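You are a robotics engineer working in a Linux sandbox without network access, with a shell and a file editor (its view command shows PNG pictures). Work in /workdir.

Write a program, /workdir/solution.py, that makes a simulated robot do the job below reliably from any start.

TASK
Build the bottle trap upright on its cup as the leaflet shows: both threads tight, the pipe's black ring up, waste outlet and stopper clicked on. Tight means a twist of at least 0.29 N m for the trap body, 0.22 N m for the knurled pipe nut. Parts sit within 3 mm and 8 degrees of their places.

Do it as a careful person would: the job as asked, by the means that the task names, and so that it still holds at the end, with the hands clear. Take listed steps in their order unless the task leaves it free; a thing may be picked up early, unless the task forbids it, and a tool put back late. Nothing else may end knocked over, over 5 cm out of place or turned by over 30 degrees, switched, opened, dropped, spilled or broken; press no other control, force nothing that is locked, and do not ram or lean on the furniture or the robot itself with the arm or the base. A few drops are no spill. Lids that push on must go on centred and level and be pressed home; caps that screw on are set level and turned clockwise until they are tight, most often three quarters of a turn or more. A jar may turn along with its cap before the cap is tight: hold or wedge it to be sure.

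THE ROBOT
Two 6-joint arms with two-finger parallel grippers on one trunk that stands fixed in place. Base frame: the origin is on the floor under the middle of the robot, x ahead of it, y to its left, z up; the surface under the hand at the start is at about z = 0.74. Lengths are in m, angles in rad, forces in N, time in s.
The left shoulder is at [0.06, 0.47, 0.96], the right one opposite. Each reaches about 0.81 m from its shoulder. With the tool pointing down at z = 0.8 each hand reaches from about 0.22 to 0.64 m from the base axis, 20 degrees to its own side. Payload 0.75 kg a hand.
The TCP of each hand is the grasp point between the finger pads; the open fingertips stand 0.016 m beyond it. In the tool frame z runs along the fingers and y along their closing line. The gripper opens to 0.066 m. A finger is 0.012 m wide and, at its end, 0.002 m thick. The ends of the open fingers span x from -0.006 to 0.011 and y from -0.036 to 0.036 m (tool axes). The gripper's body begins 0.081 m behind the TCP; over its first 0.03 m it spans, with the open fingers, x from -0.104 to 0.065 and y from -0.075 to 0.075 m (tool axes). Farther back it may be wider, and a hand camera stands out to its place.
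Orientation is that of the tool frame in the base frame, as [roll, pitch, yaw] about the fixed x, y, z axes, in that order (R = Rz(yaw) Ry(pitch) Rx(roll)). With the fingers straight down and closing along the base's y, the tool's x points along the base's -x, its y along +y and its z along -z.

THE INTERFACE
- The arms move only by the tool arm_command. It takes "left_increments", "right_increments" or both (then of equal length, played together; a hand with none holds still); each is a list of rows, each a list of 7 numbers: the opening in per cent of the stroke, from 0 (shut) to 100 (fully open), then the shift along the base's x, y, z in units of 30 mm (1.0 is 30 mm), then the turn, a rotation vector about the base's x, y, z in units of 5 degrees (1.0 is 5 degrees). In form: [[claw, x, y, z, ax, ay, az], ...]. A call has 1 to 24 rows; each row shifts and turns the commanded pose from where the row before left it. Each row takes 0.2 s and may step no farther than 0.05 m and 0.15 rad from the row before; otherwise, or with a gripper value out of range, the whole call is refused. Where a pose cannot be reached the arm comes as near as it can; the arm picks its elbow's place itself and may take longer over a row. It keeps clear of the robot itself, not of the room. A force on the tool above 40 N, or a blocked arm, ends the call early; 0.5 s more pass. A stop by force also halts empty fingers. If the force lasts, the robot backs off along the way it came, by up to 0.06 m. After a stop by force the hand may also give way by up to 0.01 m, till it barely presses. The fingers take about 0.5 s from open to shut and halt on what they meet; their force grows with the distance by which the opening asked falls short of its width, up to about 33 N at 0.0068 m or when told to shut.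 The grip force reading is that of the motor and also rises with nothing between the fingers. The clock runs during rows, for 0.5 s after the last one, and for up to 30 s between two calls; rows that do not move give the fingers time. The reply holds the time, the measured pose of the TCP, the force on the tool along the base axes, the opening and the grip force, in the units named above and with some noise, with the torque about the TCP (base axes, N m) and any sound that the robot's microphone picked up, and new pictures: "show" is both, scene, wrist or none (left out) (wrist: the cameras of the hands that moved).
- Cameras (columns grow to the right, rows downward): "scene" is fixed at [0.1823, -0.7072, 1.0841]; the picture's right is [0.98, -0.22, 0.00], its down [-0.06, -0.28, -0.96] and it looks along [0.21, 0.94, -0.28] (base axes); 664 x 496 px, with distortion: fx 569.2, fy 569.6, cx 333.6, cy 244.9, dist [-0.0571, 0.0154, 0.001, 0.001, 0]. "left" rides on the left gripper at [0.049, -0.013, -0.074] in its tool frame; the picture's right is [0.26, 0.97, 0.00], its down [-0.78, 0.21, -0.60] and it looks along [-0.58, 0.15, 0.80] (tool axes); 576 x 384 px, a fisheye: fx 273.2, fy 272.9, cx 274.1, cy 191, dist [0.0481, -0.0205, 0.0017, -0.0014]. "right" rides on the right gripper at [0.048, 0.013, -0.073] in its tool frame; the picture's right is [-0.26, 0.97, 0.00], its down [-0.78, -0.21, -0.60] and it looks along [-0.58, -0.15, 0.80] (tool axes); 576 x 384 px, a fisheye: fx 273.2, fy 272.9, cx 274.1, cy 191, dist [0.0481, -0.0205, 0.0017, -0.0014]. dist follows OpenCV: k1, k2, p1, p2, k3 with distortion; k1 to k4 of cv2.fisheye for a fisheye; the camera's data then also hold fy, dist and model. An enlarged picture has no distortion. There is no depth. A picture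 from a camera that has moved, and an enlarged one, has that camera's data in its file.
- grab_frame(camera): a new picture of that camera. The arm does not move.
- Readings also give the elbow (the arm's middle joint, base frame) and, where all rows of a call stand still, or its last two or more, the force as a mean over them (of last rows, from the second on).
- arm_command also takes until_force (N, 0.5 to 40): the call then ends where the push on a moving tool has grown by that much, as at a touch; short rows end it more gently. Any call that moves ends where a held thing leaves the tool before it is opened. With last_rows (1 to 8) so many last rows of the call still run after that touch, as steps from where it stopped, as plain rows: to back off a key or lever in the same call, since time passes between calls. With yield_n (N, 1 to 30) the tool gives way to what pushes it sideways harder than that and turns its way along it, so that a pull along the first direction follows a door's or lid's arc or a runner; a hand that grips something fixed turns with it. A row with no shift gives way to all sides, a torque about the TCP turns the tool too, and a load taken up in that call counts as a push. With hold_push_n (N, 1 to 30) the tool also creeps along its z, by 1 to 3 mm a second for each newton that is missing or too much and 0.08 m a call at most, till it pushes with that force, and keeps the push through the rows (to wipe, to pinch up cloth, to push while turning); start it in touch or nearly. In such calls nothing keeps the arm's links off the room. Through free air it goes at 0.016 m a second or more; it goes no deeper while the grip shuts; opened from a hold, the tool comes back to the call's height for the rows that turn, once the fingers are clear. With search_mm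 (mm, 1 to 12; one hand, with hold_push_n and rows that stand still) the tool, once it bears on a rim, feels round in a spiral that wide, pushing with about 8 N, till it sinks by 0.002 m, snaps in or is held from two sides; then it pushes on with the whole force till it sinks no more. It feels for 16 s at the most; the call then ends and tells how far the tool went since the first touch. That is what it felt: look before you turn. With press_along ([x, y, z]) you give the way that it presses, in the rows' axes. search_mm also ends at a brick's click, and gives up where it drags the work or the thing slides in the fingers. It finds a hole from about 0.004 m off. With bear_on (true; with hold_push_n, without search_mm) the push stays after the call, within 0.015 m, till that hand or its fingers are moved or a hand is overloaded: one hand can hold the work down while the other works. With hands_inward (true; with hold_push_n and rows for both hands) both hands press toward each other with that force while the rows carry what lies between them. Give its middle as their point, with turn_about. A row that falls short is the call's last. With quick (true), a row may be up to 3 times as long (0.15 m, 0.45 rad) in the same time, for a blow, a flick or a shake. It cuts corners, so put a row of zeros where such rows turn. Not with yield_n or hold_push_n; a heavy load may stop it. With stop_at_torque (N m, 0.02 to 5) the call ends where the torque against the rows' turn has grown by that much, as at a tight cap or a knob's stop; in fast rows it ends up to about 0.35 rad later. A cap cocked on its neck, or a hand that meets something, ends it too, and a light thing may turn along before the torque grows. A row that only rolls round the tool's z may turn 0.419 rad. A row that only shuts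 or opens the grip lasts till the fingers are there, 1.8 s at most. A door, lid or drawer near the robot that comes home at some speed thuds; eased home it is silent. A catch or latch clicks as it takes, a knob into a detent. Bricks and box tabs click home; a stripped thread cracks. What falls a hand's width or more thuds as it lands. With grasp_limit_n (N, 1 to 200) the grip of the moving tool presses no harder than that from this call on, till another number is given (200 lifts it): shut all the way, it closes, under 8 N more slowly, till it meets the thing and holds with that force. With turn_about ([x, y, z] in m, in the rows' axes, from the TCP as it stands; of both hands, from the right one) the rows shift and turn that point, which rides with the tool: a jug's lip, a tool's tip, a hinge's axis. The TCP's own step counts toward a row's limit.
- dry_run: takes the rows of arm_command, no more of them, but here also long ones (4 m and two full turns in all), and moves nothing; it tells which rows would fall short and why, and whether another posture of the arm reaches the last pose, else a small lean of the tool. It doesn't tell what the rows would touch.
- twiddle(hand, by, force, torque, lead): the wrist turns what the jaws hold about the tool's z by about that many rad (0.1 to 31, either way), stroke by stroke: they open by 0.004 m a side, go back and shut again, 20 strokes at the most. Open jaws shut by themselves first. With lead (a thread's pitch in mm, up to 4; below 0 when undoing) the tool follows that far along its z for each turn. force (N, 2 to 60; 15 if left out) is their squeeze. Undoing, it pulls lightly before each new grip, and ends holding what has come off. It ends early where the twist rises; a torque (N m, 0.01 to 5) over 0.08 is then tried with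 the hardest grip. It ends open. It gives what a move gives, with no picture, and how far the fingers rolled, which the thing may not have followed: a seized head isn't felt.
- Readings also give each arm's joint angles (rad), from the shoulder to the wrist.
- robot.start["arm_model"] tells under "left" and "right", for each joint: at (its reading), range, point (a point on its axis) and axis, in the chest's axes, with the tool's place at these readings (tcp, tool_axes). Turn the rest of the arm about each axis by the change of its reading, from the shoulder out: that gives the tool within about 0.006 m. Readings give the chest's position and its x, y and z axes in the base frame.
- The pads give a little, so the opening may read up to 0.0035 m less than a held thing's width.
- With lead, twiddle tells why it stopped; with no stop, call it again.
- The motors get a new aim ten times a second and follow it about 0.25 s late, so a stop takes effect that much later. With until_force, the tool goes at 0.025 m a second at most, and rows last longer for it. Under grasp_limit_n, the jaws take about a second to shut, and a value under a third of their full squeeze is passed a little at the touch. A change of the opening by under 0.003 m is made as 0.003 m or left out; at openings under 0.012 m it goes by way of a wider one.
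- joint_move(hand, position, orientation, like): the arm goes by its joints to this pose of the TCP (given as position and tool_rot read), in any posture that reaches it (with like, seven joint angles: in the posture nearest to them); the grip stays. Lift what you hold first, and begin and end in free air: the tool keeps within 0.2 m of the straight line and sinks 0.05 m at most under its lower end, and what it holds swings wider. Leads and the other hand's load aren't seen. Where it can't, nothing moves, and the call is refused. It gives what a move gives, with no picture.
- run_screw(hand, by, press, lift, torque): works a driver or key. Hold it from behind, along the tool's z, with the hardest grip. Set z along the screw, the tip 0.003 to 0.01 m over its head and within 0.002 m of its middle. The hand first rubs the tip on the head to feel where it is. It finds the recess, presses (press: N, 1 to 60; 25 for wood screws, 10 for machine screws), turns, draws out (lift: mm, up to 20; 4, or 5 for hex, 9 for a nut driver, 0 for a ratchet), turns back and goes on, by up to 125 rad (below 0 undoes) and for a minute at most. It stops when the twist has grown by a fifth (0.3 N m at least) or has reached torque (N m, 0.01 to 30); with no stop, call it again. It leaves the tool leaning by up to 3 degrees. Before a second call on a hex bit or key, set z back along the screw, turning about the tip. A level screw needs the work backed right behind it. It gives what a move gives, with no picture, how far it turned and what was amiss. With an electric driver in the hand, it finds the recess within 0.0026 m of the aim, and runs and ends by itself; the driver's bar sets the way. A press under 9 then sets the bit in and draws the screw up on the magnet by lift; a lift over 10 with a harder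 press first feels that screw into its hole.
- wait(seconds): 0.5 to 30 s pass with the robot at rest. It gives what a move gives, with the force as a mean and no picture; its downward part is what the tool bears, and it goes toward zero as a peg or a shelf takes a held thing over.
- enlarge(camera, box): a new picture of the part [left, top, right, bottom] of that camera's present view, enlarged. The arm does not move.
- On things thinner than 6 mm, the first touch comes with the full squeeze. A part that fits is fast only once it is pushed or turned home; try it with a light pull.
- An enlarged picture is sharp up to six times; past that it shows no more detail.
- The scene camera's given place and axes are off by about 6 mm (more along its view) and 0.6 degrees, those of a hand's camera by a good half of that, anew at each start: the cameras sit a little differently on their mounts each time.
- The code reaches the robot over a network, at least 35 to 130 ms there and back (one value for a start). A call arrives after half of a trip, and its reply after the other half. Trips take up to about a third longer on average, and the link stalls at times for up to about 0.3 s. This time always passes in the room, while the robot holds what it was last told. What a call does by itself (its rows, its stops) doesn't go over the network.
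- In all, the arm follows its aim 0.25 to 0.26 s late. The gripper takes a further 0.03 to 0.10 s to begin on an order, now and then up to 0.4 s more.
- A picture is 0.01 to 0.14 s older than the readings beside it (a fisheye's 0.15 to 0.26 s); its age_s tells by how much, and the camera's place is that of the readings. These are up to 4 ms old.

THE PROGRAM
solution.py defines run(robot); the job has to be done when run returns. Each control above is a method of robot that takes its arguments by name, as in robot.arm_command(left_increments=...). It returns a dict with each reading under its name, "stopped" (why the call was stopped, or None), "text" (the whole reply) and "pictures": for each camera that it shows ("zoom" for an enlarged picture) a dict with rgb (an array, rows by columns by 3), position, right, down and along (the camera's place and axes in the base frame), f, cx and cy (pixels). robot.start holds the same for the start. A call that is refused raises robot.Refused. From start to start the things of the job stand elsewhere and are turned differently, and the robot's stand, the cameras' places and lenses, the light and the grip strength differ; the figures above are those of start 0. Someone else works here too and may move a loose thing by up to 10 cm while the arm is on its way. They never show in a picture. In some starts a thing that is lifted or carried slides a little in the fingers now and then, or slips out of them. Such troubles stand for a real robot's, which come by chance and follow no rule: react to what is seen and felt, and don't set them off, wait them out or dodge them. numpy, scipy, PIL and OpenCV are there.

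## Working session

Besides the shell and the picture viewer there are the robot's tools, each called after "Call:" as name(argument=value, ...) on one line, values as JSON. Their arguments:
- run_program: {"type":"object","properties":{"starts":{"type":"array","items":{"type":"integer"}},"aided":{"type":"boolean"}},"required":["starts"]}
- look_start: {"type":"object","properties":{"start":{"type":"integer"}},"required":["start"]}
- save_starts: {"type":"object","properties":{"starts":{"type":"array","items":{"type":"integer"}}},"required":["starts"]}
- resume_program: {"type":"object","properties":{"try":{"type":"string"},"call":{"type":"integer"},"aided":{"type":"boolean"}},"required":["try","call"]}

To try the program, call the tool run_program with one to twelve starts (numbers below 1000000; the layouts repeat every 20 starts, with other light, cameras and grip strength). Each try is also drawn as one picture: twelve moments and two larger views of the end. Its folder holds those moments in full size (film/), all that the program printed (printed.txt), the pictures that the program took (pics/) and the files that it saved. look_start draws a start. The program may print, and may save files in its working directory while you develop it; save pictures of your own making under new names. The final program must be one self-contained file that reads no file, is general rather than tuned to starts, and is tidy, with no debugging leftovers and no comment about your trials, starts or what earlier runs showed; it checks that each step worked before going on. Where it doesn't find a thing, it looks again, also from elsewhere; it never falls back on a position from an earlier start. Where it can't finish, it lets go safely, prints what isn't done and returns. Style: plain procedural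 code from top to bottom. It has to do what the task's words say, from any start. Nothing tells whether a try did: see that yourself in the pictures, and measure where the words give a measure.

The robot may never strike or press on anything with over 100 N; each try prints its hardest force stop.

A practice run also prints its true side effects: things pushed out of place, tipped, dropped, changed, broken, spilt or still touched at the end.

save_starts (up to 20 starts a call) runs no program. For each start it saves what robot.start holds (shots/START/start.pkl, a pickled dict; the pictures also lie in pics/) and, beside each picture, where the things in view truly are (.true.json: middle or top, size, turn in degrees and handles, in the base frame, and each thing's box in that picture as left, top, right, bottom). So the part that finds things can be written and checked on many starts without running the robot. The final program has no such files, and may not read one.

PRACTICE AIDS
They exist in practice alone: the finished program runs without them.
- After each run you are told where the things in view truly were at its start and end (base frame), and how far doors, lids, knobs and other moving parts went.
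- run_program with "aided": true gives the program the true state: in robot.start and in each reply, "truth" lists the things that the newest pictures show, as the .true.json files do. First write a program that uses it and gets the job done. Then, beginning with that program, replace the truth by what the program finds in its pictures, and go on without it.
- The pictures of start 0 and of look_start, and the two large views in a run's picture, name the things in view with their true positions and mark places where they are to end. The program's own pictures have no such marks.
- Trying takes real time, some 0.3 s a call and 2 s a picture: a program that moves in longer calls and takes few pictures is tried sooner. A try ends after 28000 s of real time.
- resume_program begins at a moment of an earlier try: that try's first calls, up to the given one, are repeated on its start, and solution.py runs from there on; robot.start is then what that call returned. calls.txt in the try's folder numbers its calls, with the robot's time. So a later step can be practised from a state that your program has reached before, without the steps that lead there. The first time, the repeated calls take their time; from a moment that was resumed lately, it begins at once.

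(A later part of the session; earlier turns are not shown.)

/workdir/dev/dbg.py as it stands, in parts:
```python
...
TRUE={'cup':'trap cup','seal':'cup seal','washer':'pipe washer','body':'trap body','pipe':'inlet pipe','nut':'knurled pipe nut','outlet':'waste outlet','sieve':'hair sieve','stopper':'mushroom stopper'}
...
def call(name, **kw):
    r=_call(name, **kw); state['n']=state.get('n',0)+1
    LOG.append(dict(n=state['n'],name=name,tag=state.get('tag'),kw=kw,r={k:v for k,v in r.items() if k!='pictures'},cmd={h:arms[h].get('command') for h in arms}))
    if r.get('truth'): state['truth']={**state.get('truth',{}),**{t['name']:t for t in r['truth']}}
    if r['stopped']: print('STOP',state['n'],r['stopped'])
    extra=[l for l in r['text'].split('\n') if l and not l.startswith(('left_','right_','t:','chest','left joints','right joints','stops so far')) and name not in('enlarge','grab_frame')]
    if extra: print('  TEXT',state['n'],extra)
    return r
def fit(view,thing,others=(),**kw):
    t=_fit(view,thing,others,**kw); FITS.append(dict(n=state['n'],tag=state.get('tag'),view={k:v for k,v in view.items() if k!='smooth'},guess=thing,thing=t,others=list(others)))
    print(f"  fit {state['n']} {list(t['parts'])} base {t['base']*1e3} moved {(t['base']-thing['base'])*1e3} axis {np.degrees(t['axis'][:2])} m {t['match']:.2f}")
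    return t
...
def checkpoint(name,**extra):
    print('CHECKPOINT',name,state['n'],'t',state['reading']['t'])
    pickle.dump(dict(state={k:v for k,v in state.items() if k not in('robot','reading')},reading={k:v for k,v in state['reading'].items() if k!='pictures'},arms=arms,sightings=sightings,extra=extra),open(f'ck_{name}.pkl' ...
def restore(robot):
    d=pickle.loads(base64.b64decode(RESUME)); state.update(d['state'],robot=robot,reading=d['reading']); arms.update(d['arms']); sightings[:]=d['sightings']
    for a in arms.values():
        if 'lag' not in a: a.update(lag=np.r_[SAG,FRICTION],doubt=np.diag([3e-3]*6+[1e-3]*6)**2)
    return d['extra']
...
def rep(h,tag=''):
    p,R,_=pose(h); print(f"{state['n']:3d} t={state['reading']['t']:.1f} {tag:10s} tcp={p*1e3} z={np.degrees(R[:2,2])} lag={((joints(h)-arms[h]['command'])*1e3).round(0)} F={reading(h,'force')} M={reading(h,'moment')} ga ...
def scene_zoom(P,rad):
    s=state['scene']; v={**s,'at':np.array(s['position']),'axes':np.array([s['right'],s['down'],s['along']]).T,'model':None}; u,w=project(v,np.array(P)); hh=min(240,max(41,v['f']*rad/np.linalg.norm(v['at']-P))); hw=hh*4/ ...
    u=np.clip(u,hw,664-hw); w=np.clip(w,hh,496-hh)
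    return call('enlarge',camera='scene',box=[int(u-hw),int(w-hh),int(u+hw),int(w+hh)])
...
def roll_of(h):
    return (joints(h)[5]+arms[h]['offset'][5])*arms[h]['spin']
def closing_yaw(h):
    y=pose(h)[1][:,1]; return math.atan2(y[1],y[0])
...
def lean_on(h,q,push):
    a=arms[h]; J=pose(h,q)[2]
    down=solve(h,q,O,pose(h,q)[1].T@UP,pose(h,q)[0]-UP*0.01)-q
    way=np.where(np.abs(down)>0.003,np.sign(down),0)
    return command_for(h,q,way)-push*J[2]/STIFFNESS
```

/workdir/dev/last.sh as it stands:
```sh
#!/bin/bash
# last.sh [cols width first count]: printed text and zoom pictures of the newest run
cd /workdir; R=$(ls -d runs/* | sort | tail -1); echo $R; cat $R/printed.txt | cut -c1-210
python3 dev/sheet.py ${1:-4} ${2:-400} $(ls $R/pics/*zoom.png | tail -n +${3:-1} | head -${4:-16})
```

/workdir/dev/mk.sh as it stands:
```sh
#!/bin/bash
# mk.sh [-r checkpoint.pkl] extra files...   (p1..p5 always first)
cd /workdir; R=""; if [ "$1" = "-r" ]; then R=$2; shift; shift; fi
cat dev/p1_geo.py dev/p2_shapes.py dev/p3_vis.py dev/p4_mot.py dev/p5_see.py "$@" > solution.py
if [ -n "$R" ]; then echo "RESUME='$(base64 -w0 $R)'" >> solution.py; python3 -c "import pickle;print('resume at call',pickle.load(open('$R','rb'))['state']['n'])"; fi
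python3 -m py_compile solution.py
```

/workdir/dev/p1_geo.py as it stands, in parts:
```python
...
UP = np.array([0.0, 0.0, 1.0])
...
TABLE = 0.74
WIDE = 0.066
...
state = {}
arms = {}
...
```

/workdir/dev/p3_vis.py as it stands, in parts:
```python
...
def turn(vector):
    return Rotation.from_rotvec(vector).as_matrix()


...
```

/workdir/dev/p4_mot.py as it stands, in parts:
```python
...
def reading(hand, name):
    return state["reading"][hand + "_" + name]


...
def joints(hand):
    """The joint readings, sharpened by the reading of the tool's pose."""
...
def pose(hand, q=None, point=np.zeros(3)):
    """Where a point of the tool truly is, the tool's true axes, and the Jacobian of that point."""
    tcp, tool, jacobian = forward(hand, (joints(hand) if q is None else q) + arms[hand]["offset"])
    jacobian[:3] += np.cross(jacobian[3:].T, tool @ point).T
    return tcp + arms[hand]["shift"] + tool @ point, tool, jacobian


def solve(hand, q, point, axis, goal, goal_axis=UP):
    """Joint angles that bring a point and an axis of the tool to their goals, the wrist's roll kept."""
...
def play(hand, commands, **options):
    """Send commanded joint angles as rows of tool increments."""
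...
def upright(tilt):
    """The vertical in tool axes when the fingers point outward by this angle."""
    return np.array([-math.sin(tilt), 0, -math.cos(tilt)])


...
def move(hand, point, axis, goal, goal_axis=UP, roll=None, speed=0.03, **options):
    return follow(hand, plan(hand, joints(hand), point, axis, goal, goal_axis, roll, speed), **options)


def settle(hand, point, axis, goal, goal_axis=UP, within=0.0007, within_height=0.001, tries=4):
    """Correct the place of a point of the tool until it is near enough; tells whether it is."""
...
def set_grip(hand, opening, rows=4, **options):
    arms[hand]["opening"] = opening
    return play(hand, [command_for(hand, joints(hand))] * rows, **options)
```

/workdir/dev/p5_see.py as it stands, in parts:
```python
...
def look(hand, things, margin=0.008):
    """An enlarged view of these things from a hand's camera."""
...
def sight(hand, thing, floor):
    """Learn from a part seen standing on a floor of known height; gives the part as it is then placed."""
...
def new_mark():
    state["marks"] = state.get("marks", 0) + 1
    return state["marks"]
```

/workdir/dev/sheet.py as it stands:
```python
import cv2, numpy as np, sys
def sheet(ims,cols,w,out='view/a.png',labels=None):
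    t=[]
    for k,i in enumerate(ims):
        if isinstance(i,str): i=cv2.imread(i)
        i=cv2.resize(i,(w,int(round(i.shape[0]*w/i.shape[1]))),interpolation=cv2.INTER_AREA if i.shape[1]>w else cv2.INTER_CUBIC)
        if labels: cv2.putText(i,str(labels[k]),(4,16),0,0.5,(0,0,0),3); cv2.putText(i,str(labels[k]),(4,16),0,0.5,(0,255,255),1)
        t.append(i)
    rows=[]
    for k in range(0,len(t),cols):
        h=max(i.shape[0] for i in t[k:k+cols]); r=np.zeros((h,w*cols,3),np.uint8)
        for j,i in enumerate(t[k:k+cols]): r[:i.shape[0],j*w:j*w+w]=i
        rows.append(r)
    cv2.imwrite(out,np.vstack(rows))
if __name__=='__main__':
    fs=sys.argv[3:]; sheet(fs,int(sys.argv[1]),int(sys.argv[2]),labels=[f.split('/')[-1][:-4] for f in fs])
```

View /workdir/view/a.png

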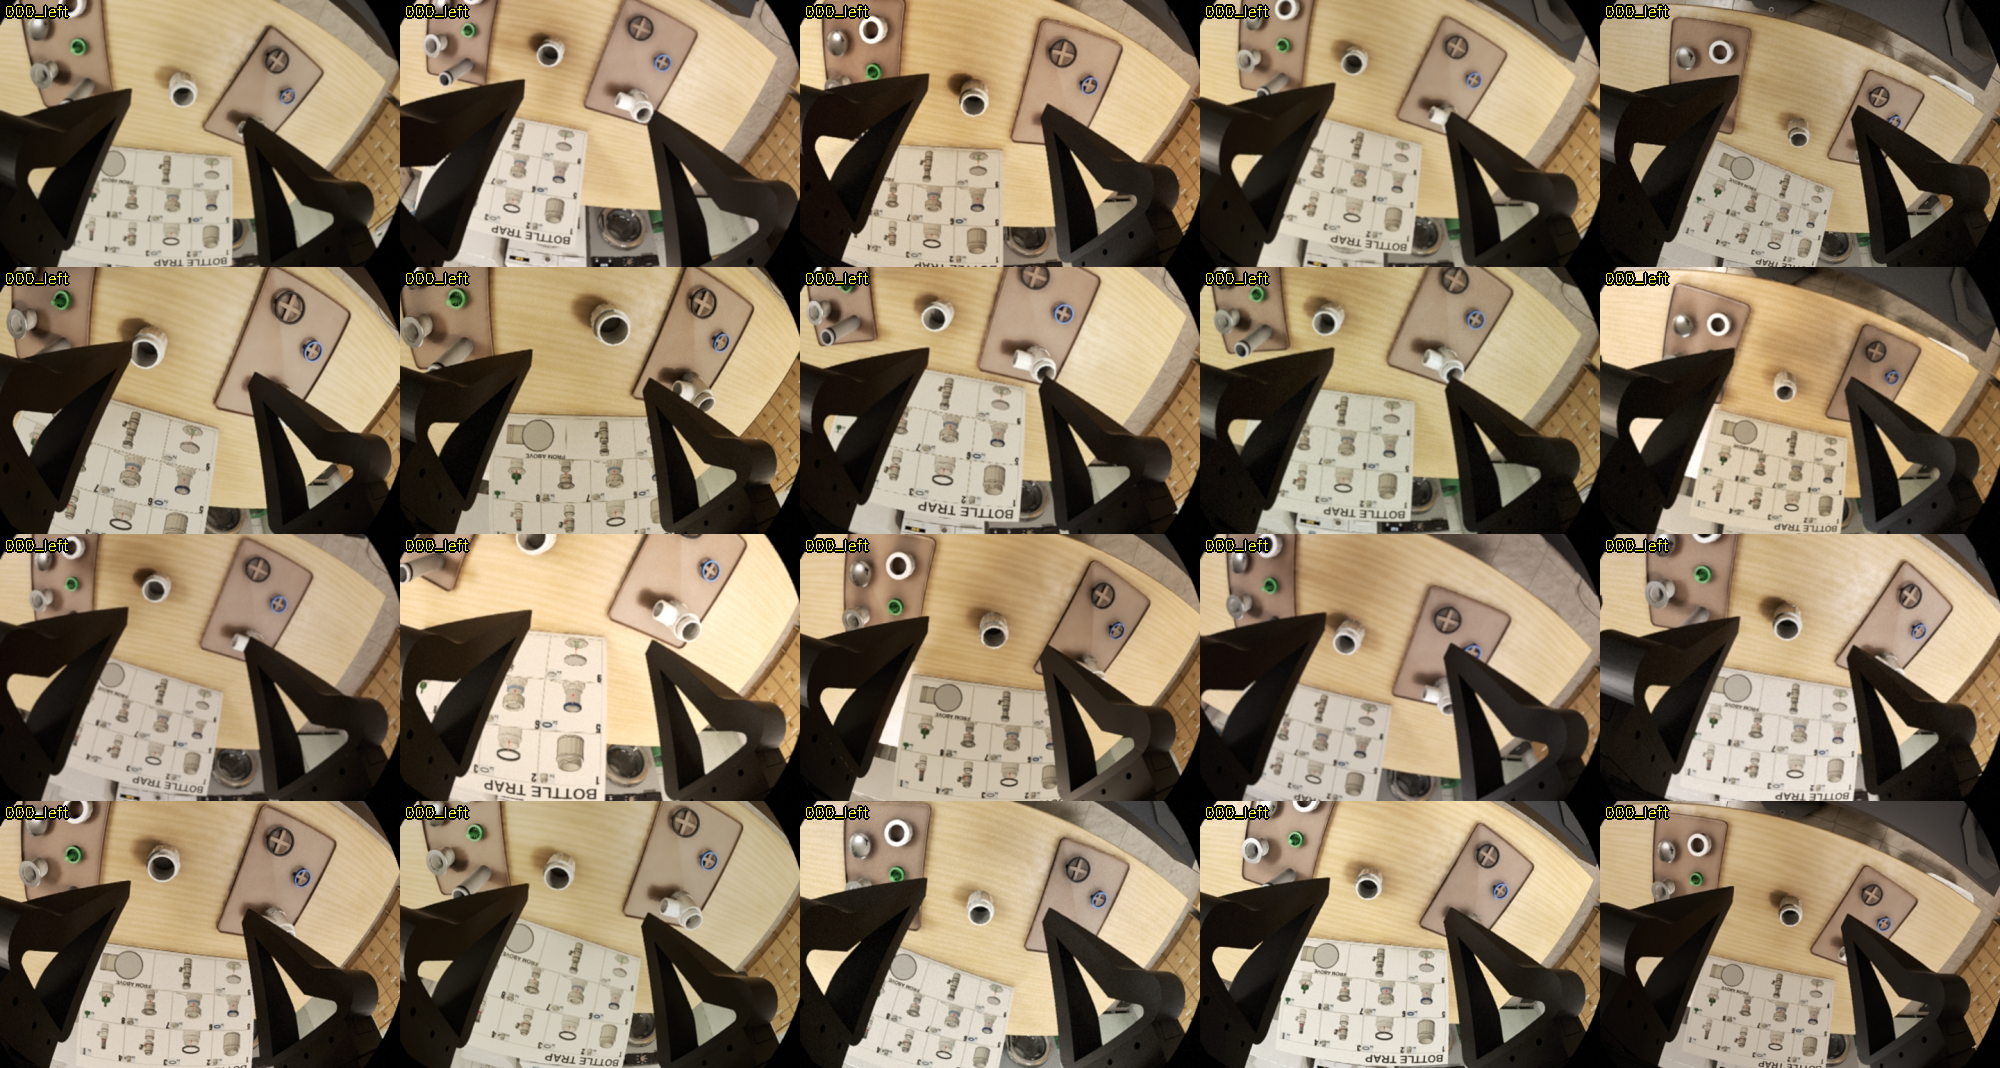

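```bash
cd /workdir; cat >> dev/dbg.py <<'E'
def shot(P,rad=0.08):
    scene_zoom(P,rad)
def truth_line(*names):
    t=state['truth']; print('    truth',[(n,t[TRUE[n]]['centre'][:2],t[TRUE[n]]['foot_top_z'][0],'yaw',t[TRUE[n]]['yaw'],'tilt',t[TRUE[n]]['tilt']) for n in names])
E
cat > dev/e14.py <<'E'
def main(robot):
    ex=restore(robot); h='left'; cup,body,q=ex['cup'],ex['body'],ex['q']; a=arms[h]; P=np.array([0.0,0,0.016])
    def show(tag):
        rep(h,tag); rep('right',tag); scene_zoom(body['base']+UP*0.03,0.11); t=state['truth']
        print('    roll',round(np.degrees(roll_of(h)),1),[(n,t[TRUE[n]]['yaw'],t[TRUE[n]]['foot_top_z'][0],t[TRUE[n]]['tilt']) for n in ('cup','body')],'rel',(t['trap body']['yaw']-t['trap cup']['yaw'])%360,t['trap cup']['centre'],round(pose(h,None,P)[0][2]*1e3,2))
    def release(roll):
        set_grip(h,WIDE); body['base'][:2]=pose(h,None,P)[0][:2]; move(h,P,upright(0),body['base']+UP*0.072,speed=0.008)
        move(h,P,upright(0),body['base']+UP*0.072,roll=roll); rep(h,'back')
    def regrip():
        b={**body,'spout':None}; b=fit(look(h,[b]),b,span=0.005,depth=0.005)
        if b['match']>0.5: body['base']=b['base']+(b['axis']-UP)*0.065
        move(h,P,upright(0),body['base']+UP*0.066,speed=0.008); ok=settle(h,P,upright(0),body['base']+UP*0.066); print('settled',ok,(pose(h,None,P)[0]-body['base'])*1e3)
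        set_grip(h,0,5); show('gripped'); assert 0.037<reading(h,'finger_gap')<0.042
        return solve(h,joints(h),P,upright(0),pose(h,None,P)[0])
    def stroke(q,by,push):
        c=lean_on(h,q,push); n=int(by/0.13)+1
        return play(h,[c+np.r_[0,0,0,0,0,a['spin']*by*min(max(j,0),n)/n] for j in range(-1,n+4)])
    r=stroke(q,5.8,15); show('snug'); print(r['text'])
    away=body['base']-arms['right']['points'][0]; away=math.atan2(away[1],away[0])
    by=(math.radians(state['truth']['trap body']['yaw'])-away-0.3)%(2*math.pi); print('by',by)
    release(-2.9); stroke(regrip(),by,8); show('aimed')
    roll=roll_of(h)+closing_yaw(h)-(away+math.pi/2)-0.45; roll=(roll+math.pi/2)%math.pi-math.pi/2
    release(roll); print('roll',roll,'closing',np.degrees(closing_yaw(h)),'away',np.degrees(away))
    g='right'; G=np.array([0.0034,0,0.013]); T=math.radians(62); out=np.array([math.cos(away),math.sin(away),0]); back=-out*math.sin(T)+UP*math.cos(T)
    st={'parts':{'cup':0,'seal':0.0446,'body':0.050},'base':np.r_[body['base'][:2],TABLE],'axis':UP,'spout':turn(UP*0.3)@out,'mark':new_mark()}
    checkpoint('beforehold',st=st,body=body)
    for d,t in ((0.22,0.7),(0.13,T),(0.06,T)):
        move(g,G,upright(t),st['base']+UP*0.034+back*d,roll=0); call('grab_frame',camera=g)
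        f=fit(look(g,[st],0.02),st,span=0.03 if d>0.2 else 0.012,depth=0.02)
        if f['match']>0.5: st=sight(g,f,TABLE); print('  offsets',np.degrees(arms[g]['offset']),arms[g]['shift']*1e3,st['base']*1e3)
    move(g,G,upright(T),st['base']+UP*0.034,speed=0.012); print('settled',settle(g,G,upright(T),st['base']+UP*0.034)); look(g,[st])
    set_grip(g,0,5); show('held')
    q=regrip(); checkpoint('held',st=st,body=body,q=q)
    c=lean_on(h,q,4)
    for k in range(1,13):
        r=play(h,[c+np.r_[0,0,0,0,0,a['spin']*(k*0.04 if k<10 else 0.36+(k-9)*0.15)]]*4); show(f'step {k}')
        if r['stopped']: break
E
dev/mk.sh -r runs/017_start0/ck_regripped.pkl dev/dbg.py dev/e14.py
```

```text
resume at call 154
```

Call:
resume_program(try="017_start0", call=154, aided=true)

```text
start 0: the program ran to its end; ended at 311 s after 71 calls; force stops 0; side effects: bt cup is still touched; bt seal is still touched; bt body is still touched; picture: runs/018_start0/film.png
truly, at the start (base frame, m): trap cup middle [0.449, 0.11, 0.77], turned -66.0 degrees; cup seal middle [0.343, 0.283, 0.755], turned -103.0 degrees; inlet pipe middle [0.486, -0.089, 0.795], turned -78.0 degrees; pipe washer middle [0.409, 0.35, 0.756], turned -103.0 degrees; hair sieve middle [0.403, -0.108, 0.762], turned -78.0 degrees; trap body middle [0.51, 0.297, 0.783], turned -103.0 degrees; knurled pipe nut middle [0.32, -0.126, 0.755], turned -78.0 degrees; waste outlet middle [0.46, -0.182, 0.765], turned -78.0 degrees; mushroom stopper middle [0.368, -0.203, 0.755], turned -78.0 degrees; brown waste tray middle [0.407, -0.148, 0.745], turned -78.0 degrees; brown trap tray middle [0.434, 0.303, 0.746], turned -103.0 degrees; bottle trap leaflet middle [0.741, 0.095, 0.873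], turned -85.0 degrees
truly, at the end (base frame, m): trap cup middle [0.449, 0.11, 0.771], turned 128.0 degrees; cup seal middle [0.449, 0.111, 0.789], turned 81.0 degrees; inlet pipe middle [0.486, -0.089, 0.795], turned -78.0 degrees; pipe washer middle [0.409, 0.35, 0.756], turned -103.0 degrees; hair sieve middle [0.403, -0.108, 0.762], turned -78.0 degrees; trap body middle [0.451, 0.124, 0.829], turned 70.0 degrees; knurled pipe nut middle [0.32, -0.126, 0.755], turned -78.0 degrees; waste outlet middle [0.46, -0.182, 0.765], turned -78.0 degrees; mushroom stopper middle [0.368, -0.203, 0.755], turned -78.0 degrees; brown trap tray middle [0.434, 0.303, 0.746], turned -103.0 degrees; brown waste tray middle [0.407, -0.148, 0.745], turned -78.0 degrees; bottle trap leaflet middle [0.741, 0.095, 0.873], turned -85.0 degrees
3 -0.28] lag=[ -8.   5.   6.   5. -13.  45.] F=[-0.8, -0.1, 7.7] M=[0.05, -0.02, 0.43] gap=0.0387 grip=33.0
214 t=302.1 step 7     tcp=[459.71  92.93 784.01] z=[29.43 40.93] lag=[ 2. 28.  3.  6. 15.  8.] F=[0.1, 1.2, 0.1] M=[-0.03, 0.0, -0.38] gap=0.0519 grip=32.0
    roll 71.1 [('cup', 128.0, 0.74, 1), ('body', 70.0, 0.79, 1)] rel 302.0 [0.452, 0.109, 0.77] 857.81
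216 t=303.6 step 8     tcp=[459.99 128.35 873.82] z=[-0.23 -0.21] lag=[ -6.   5.   6.   3. -14.  60.] F=[-2.5, 0.6, 6.0] M=[-0.2, -0.21, 0.58] gap=0.0387 grip=31.8
216 t=303.6 step 8     tcp=[459.7   92.92 783.93] z=[29.43 40.92] lag=[ 2. 28.  3.  6. 15.  8.] F=[0.5, 0.9, -0.9] M=[-0.1, -0.07, -0.52] gap=0.0519 grip=31.5
    roll 72.5 [('cup', 127.0, 0.74, 1), ('body', 69.0, 0.79, 1)] rel 302.0 [0.452, 0.108, 0.77] 857.82
218 t=305.0 step 9     tcp=[460.87 128.64 873.83] z=[-0.15 -0.36] lag=[ -8.   5.   6.   4. -17.  53.] F=[2.8, -2.9, 11.7] M=[0.09, 0.03, 0.49] gap=0.039 grip=32.3
218 t=305.0 step 9     tcp=[459.91  92.77 783.98] z=[29.45 40.91] lag=[ 2. 28.  3.  7. 16. 13.] F=[1.4, 3.0, -0.3] M=[-0.14, 0.12, -0.5] gap=0.0519 grip=31.4
    roll 75.2 [('cup', 127.0, 0.74, 1), ('body', 69.0, 0.79, 1)] rel 302.0 [0.452, 0.108, 0.77] 857.83
220 t=306.6 step 10    tcp=[462.72 131.65 873.53] z=[-0.    0.14] lag=[-11.   6.   5.  -4. -13.  13.] F=[-3.5, 4.0, 7.0] M=[-0.14, -0.22, 0.17] gap=0.0372 grip=27.1
220 t=306.6 step 10    tcp=[459.61  92.87 783.79] z=[29.4  40.93] lag=[ 2. 28.  4.  4. 15.  4.] F=[0.8, 2.6, 0.7] M=[-0.01, 0.09, -0.16] gap=0.0519 grip=31.9
    roll 86.1 [('cup', 127.0, 0.74, 0), ('body', 69.0, 0.79, 0)] rel 302.0 [0.452, 0.108, 0.77] 857.53
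222 t=308.8 step 11    tcp=[466.58 136.69 872.83] z=[0.04 0.33] lag=[-22.   7.   6.  -8. -14. -16.] F=[-1.1, 3.5, 6.4] M=[0.0, -0.15, -0.16] gap=0.0285 grip=32.9
222 t=308.8 step 11    tcp=[458.05  94.08 784.37] z=[29.3  41.08] lag=[ 5. 28.  5.  0. 13. -9.] F=[0.5, 0.0, -0.2] M=[0.02, 0.1, 0.14] gap=0.0516 grip=31.1
    roll 96.3 [('cup', 128.0, 0.74, 2), ('body', 70.0, 0.79, 2)] rel 302.0 [0.45, 0.109, 0.771] 856.83
224 t=310.4 step 12    tcp=[467.75 137.97 873.43] z=[0.   0.37] lag=[-25.   7.   3.  -8. -10.  -8.] F=[4.7, -0.4, 9.1] M=[0.31, 0.23, -0.05] gap=0.0228 grip=33.1
224 t=310.4 step 12    tcp=[456.44  95.22 784.6 ] z=[29.16 41.19] lag=[  7.  27.   5.  -3.  13. -22.] F=[-0.6, -0.1, -0.1] M=[-0.13, -0.12, 0.07] gap=0.0516 grip=31.5
    roll 104.5 [('cup', 128.0, 0.739, 3), ('body', 70.0, 0.789, 3)] rel 302.0 [0.449, 0.11, 0.771] 857.43
```

```bash
cd /workdir; dev/last.sh 5 380 1 15 | cut -c1-175 | head -72
```

```text
runs/018_start0
157 t=220.3 snug       tcp=[459.21 125.14 869.76] z=[-0.3   0.09] lag=[ -8. -10. -15.   1.  -5.   6.] F=[2.4, -0.4, 20.0] M=[0.22, 0.0, 0.0] gap=0.0387 grip=32.5
157 t=220.3 snug       tcp=[ 299.72 -354.   1004.19] z=[1.19 0.03] lag=[-0. 10.  3. -1.  3.  5.] F=[0.2, 0.1, -0.6] M=[0.0, 0.02, 0.05] gap=0.066 grip=0.1
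    roll 165.5 [('cup', 58.0, 0.74, 0), ('body', 1.0, 0.79, 0)] rel 303.0 [0.451, 0.109, 0.77] 853.76
t: 220.3
left_position: [0.4507, 0.105, 0.8722]
left_tool_rot: [3.073, -0.01, -0.477]
left_force: [2.4, -0.4, 20.0]
left_mean force: [1.57, -1.19, 20.35]
left_moment: [0.22, 0.0, 0.0]
left_finger_gap: 0.0387
left_grasp_force: 32.5
left_joint angles: [0.728, 0.703, 0.0, 1.133, 0.065, 1.278, -2.909]
left_elbow: [0.239, 0.3111, 1.1501]
right_position: [0.2999, -0.3539, 1.0042]
right_tool_rot: [-3.133, 0.019, -2.684]
right_force: [0.2, 0.1, -0.6]
right_mean force: [-0.1, -0.05, 0.21]
right_moment: [0.0, 0.02, 0.05]
right_finger_gap: 0.066
right_grasp_force: 0.1
right_joint angles: [0.457, -0.298, 0.0, 2.072, -0.009, 1.351, 0.0]
right_elbow: [0.032, -0.4842, 1.264]
left joints allow a turn about the tool's z of: [0.0, -5.934]
chest position: [-0.0005, 0.0001, 0.9599]
chest axes: [[1.0, 0.0, 0.0003], [0.0, 1.0, 0.0001], [-0.0003, -0.0001, 1.0]]
by 5.0213853089528335
163 t=239.1 back       tcp=[456.95 127.26 881.71] z=[ 0.07 -0.18] lag=[-4. 28. 14.  1. -8. -6.] F=[-2.7, 3.0, -1.7] M=[-0.11, -0.07, 0.03] gap=0.0657 grip=0.0
  fit 164 ['body'] base [457.95 125.49 791.26] moved [ 1.24 -1.89 -0.44] axis [ 0.4  -0.39] m 0.62
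settled False [ 1.52  0.72 67.29]
170 t=247.0 gripped    tcp=[460.01 125.79 874.62] z=[0.17 0.03] lag=[ -3.  28.  13.  -2. -13.  -3.] F=[2.7, -3.6, -0.3] M=[0.14, 0.06, -0.03] gap=0.0387 grip=32.9
170 t=247.0 gripped    tcp=[ 299.69 -353.93 1004.19] z=[1.2  0.02] lag=[-0. 10.  3. -1.  3.  4.] F=[-0.4, 0.4, 0.0] M=[0.01, 0.02, -0.01] gap=0.066 grip=0.0
    roll -166.0 [('cup', 58.0, 0.74, 1), ('body', 0.0, 0.789, 1)] rel 302.0 [0.452, 0.109, 0.77] 858.62
173 t=257.0 aimed      tcp=[460.48 127.35 873.4 ] z=[-0.15 -0.09] lag=[ -7.  -3.   1.   0. -14.   4.] F=[1.9, -2.1, 13.8] M=[0.07, -0.03, 0.08] gap=0.0387 grip=33.4
173 t=257.0 aimed      tcp=[ 299.69 -353.93 1004.19] z=[1.2  0.02] lag=[-0. 10.  3. -1.  3.  4.] F=[-1.5, -0.4, 0.0] M=[0.0, -0.01, 0.01] gap=0.066 grip=0.0
    roll 121.2 [('cup', 132.0, 0.74, 0), ('body', 74.0, 0.79, 0)] rel 302.0 [0.452, 0.109, 0.77] 857.4
177 t=263.7 back       tcp=[459.91 128.43 880.45] z=[ 0.03 -0.16] lag=[-6. 15. 13. -3. -6. -7.] F=[-1.1, 0.7, 0.4] M=[0.0, 0.12, 0.03] gap=0.0657 grip=0.0
roll 1.0072350704645858 closing -8.248985376859386 away 56.10708063408302
CHECKPOINT beforehold 177 t 263.7
  fit 180 ['cup', 'seal', 'body'] base [462.42  96.65 734.03] moved [  3.67 -32.34  -5.97] axis [ 4.76 -2.81] m 0.59
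  offsets [ 0.   -0.08 -0.08 -4.15 -0.4  -3.35] [-0.  0. -0.] [467.1   99.66 740.  ]
  fit 183 ['cup', 'seal', 'body'] base [462.98 103.04 740.69] moved [-4.12  3.38  0.69] axis [ 0.52 -0.74] m 0.62
  offsets [-0.   -0.11 -0.09 -3.01 -0.24 -4.95] [0.   0.   0.05] [465.36 100.83 740.2 ]
  fit 186 ['cup', 'seal', 'body'] base [464.95 100.87 740.49] moved [-0.41  0.04  0.29] axis [ 0.14 -0.13] m 0.61
  offsets [-0.   -0.08 -0.1  -2.99 -0.25 -5.06] [-0.   -0.    0.07] [465.02 100.8  740.25]
settled True
192 t=284.0 held       tcp=[459.93 128.22 879.  ] z=[ 0.08 -0.09] lag=[-5. 17. 14. -5. -9. -6.] F=[-0.2, 0.2, 0.3] M=[0.01, 0.07, 0.02] gap=0.0657 grip=0.0
192 t=284.0 held       tcp=[459.67  92.96 783.97] z=[29.47 41.01] lag=[ 2. 29.  5.  4. 10. -6.] F=[0.2, -0.9, 0.0] M=[0.12, -0.09, -0.01] gap=0.0522 grip=32.7
    roll 57.8 [('cup', 132.0, 0.74, 0), ('body', 74.0, 0.79, 0)] rel 302.0 [0.452, 0.109, 0.77] 863.0
  fit 194 ['body'] base [458.57 127.86 791.24] moved [-0.18 -1.13 -0.01] axis [0.04 0.16] m 0.59
settled False [ 1.48 -0.13 68.07]
200 t=292.0 gripped    tcp=[460.21 127.83 875.35] z=[ 0.16 -0.25] lag=[ -4.  28.  12.  -1. -12.  -4.] F=[2.3, -2.0, 1.2] M=[0.13, 0.05, 0.03] gap=0.039 grip=33.4
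200 t=292.0 gripped    tcp=[460.48  92.85 784.71] z=[29.53 40.99] lag=[ 1. 28.  3.  6. 11. -5.] F=[0.4, -0.3, 0.0] M=[0.12, -0.06, -0.03] gap=0.0522 grip=32.9
    roll 57.9 [('cup', 132.0, 0.741, 0), ('body', 74.0, 0.791, 0)] rel 302.0 [0.453, 0.109, 0.771] 859.35
CHECKPOINT held 201 t 292.0
202 t=293.4 step 1     tcp=[459.78 128.41 874.6 ] z=[-0.04 -0.07] lag=[ -4.   3.   7.  -1. -14.  15.] F=[0.0, -1.5, 7.5] M=[0.04, -0.11, 0.16] gap=0.039 grip=31.9
202 t=293.4 step 1     tcp=[459.66  93.   784.1 ] z=[29.42 40.94] lag=[ 2. 28.  3.  6. 15. -2.] F=[1.2, 0.7, -0.3] M=[0.02, 0.0, -0.18] gap=0.0522 grip=32.6
    roll 59.1 [('cup', 132.0, 0.74, 1), ('body', 74.0, 0.79, 1)] rel 302.0 [0.452, 0.109, 0.77] 858.6
204 t=294.9 step 2     tcp=[459.82 128.66 874.47] z=[-0.09 -0.06] lag=[ -5.   3.   7.  -0. -13.  35.] F=[-3.2, 2.6, 6.7] M=[0.02, -0.14, 0.28] gap=0.0387 grip=32.5
204 t=294.9 step 2     tcp=[459.67  92.94 783.99] z=[29.42 40.93] lag=[ 2. 28.  3.  6. 15. -1.] F=[0.1, -0.2, -0.7] M=[0.0, -0.06, -0.21] gap=0.0522 grip=32.5
    roll 60.2 [('cup', 132.0, 0.74, 1), ('body', 74.0, 0.79, 1)] rel 302.0 [0.452, 0.109, 0.77] 858.47
206 t=296.3 step 3     tcp=[459.86 128.76 874.3 ] z=[-0.1  -0.05] lag=[ -5.   3.   7.  -0. -13.  40.] F=[-4.1, 2.9, 7.8] M=[-0.03, -0.19, 0.4] gap=0.0387 grip=32.0
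206 t=296.3 step 3     tcp=[459.67  92.95 784.  ] z=[29.43 40.93] lag=[ 2. 28.  3.  6. 15. -1.] F=[-0.7, 0.9, 0.4] M=[-0.03, -0.08, -0.32] gap=0.0522 grip=32.3
    roll 62.2 [('cup', 132.0, 0.74, 1), ('body', 74.0, 0.79, 1)] rel 302.0 [0.452, 0.109, 0.77] 858.3
208 t=297.8 step 4     tcp=[459.92 129.05 874.13] z=[-0.2  -0.06] lag=[ -6.   4.   7.   1. -12.  51.] F=[-3.7, 3.2, 7.3] M=[-0.04, -0.14, 0.46] gap=0.0387 grip=31.8
208 t=297.8 step 4     tcp=[459.67  92.95 784.  ] z=[29.43 40.93] lag=[ 2. 28.  3.  6. 15. -1.] F=[-0.8, 0.9, 0.9] M=[-0.05, -0.11, -0.4] gap=0.0522 grip=33.1
    roll 63.9 [('cup', 132.0, 0.74, 1), ('body', 74.0, 0.79, 1)] rel 302.0 [0.452, 0.109, 0.77] 858.13
210 t=299.2 step 5     tcp=[460.55 128.6  873.77] z=[-0.1  -0.19] lag=[ -6.   5.   6.   1. -15.  55.] F=[1.3, -2.1, 9.4] M=[0.14, 0.09, 0.51] gap=0.0387 grip=31.9
210 t=299.2 step 5     tcp=[459.96  92.7  783.96] z=[29.44 40.91] lag=[ 2. 28.  3.  6. 16.  5.] F=[0.6, 0.6, 0.0] M=[-0.05, -0.14, -0.45] gap=0.0522 grip=33.7
    roll 66.0 [('cup', 131.0, 0.74, 1), ('body', 73.0, 0.79, 1)] rel 302.0 [0.453, 0.109, 0.77] 857.77
212 t=300.7 step 6     tcp=[460.55 129.27 873.81] z=[-0.3  -0.23] lag=[ -8.   5.   6.   4. -13.  58.] F=[-1.8, 2.1, 5.8] M=[-0.06, -0.2, 0.5] gap=0.0387 grip=32.8
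212 t=300.7 step 6     tcp=[459.71  92.89 783.97] z=[29.42 40.92] lag=[ 2. 28.  3.  6. 16.  6.] F=[-0.6, 0.6, -0.1] M=[-0.12, -0.09, -0.46] gap=0.0522 grip=33.0
```

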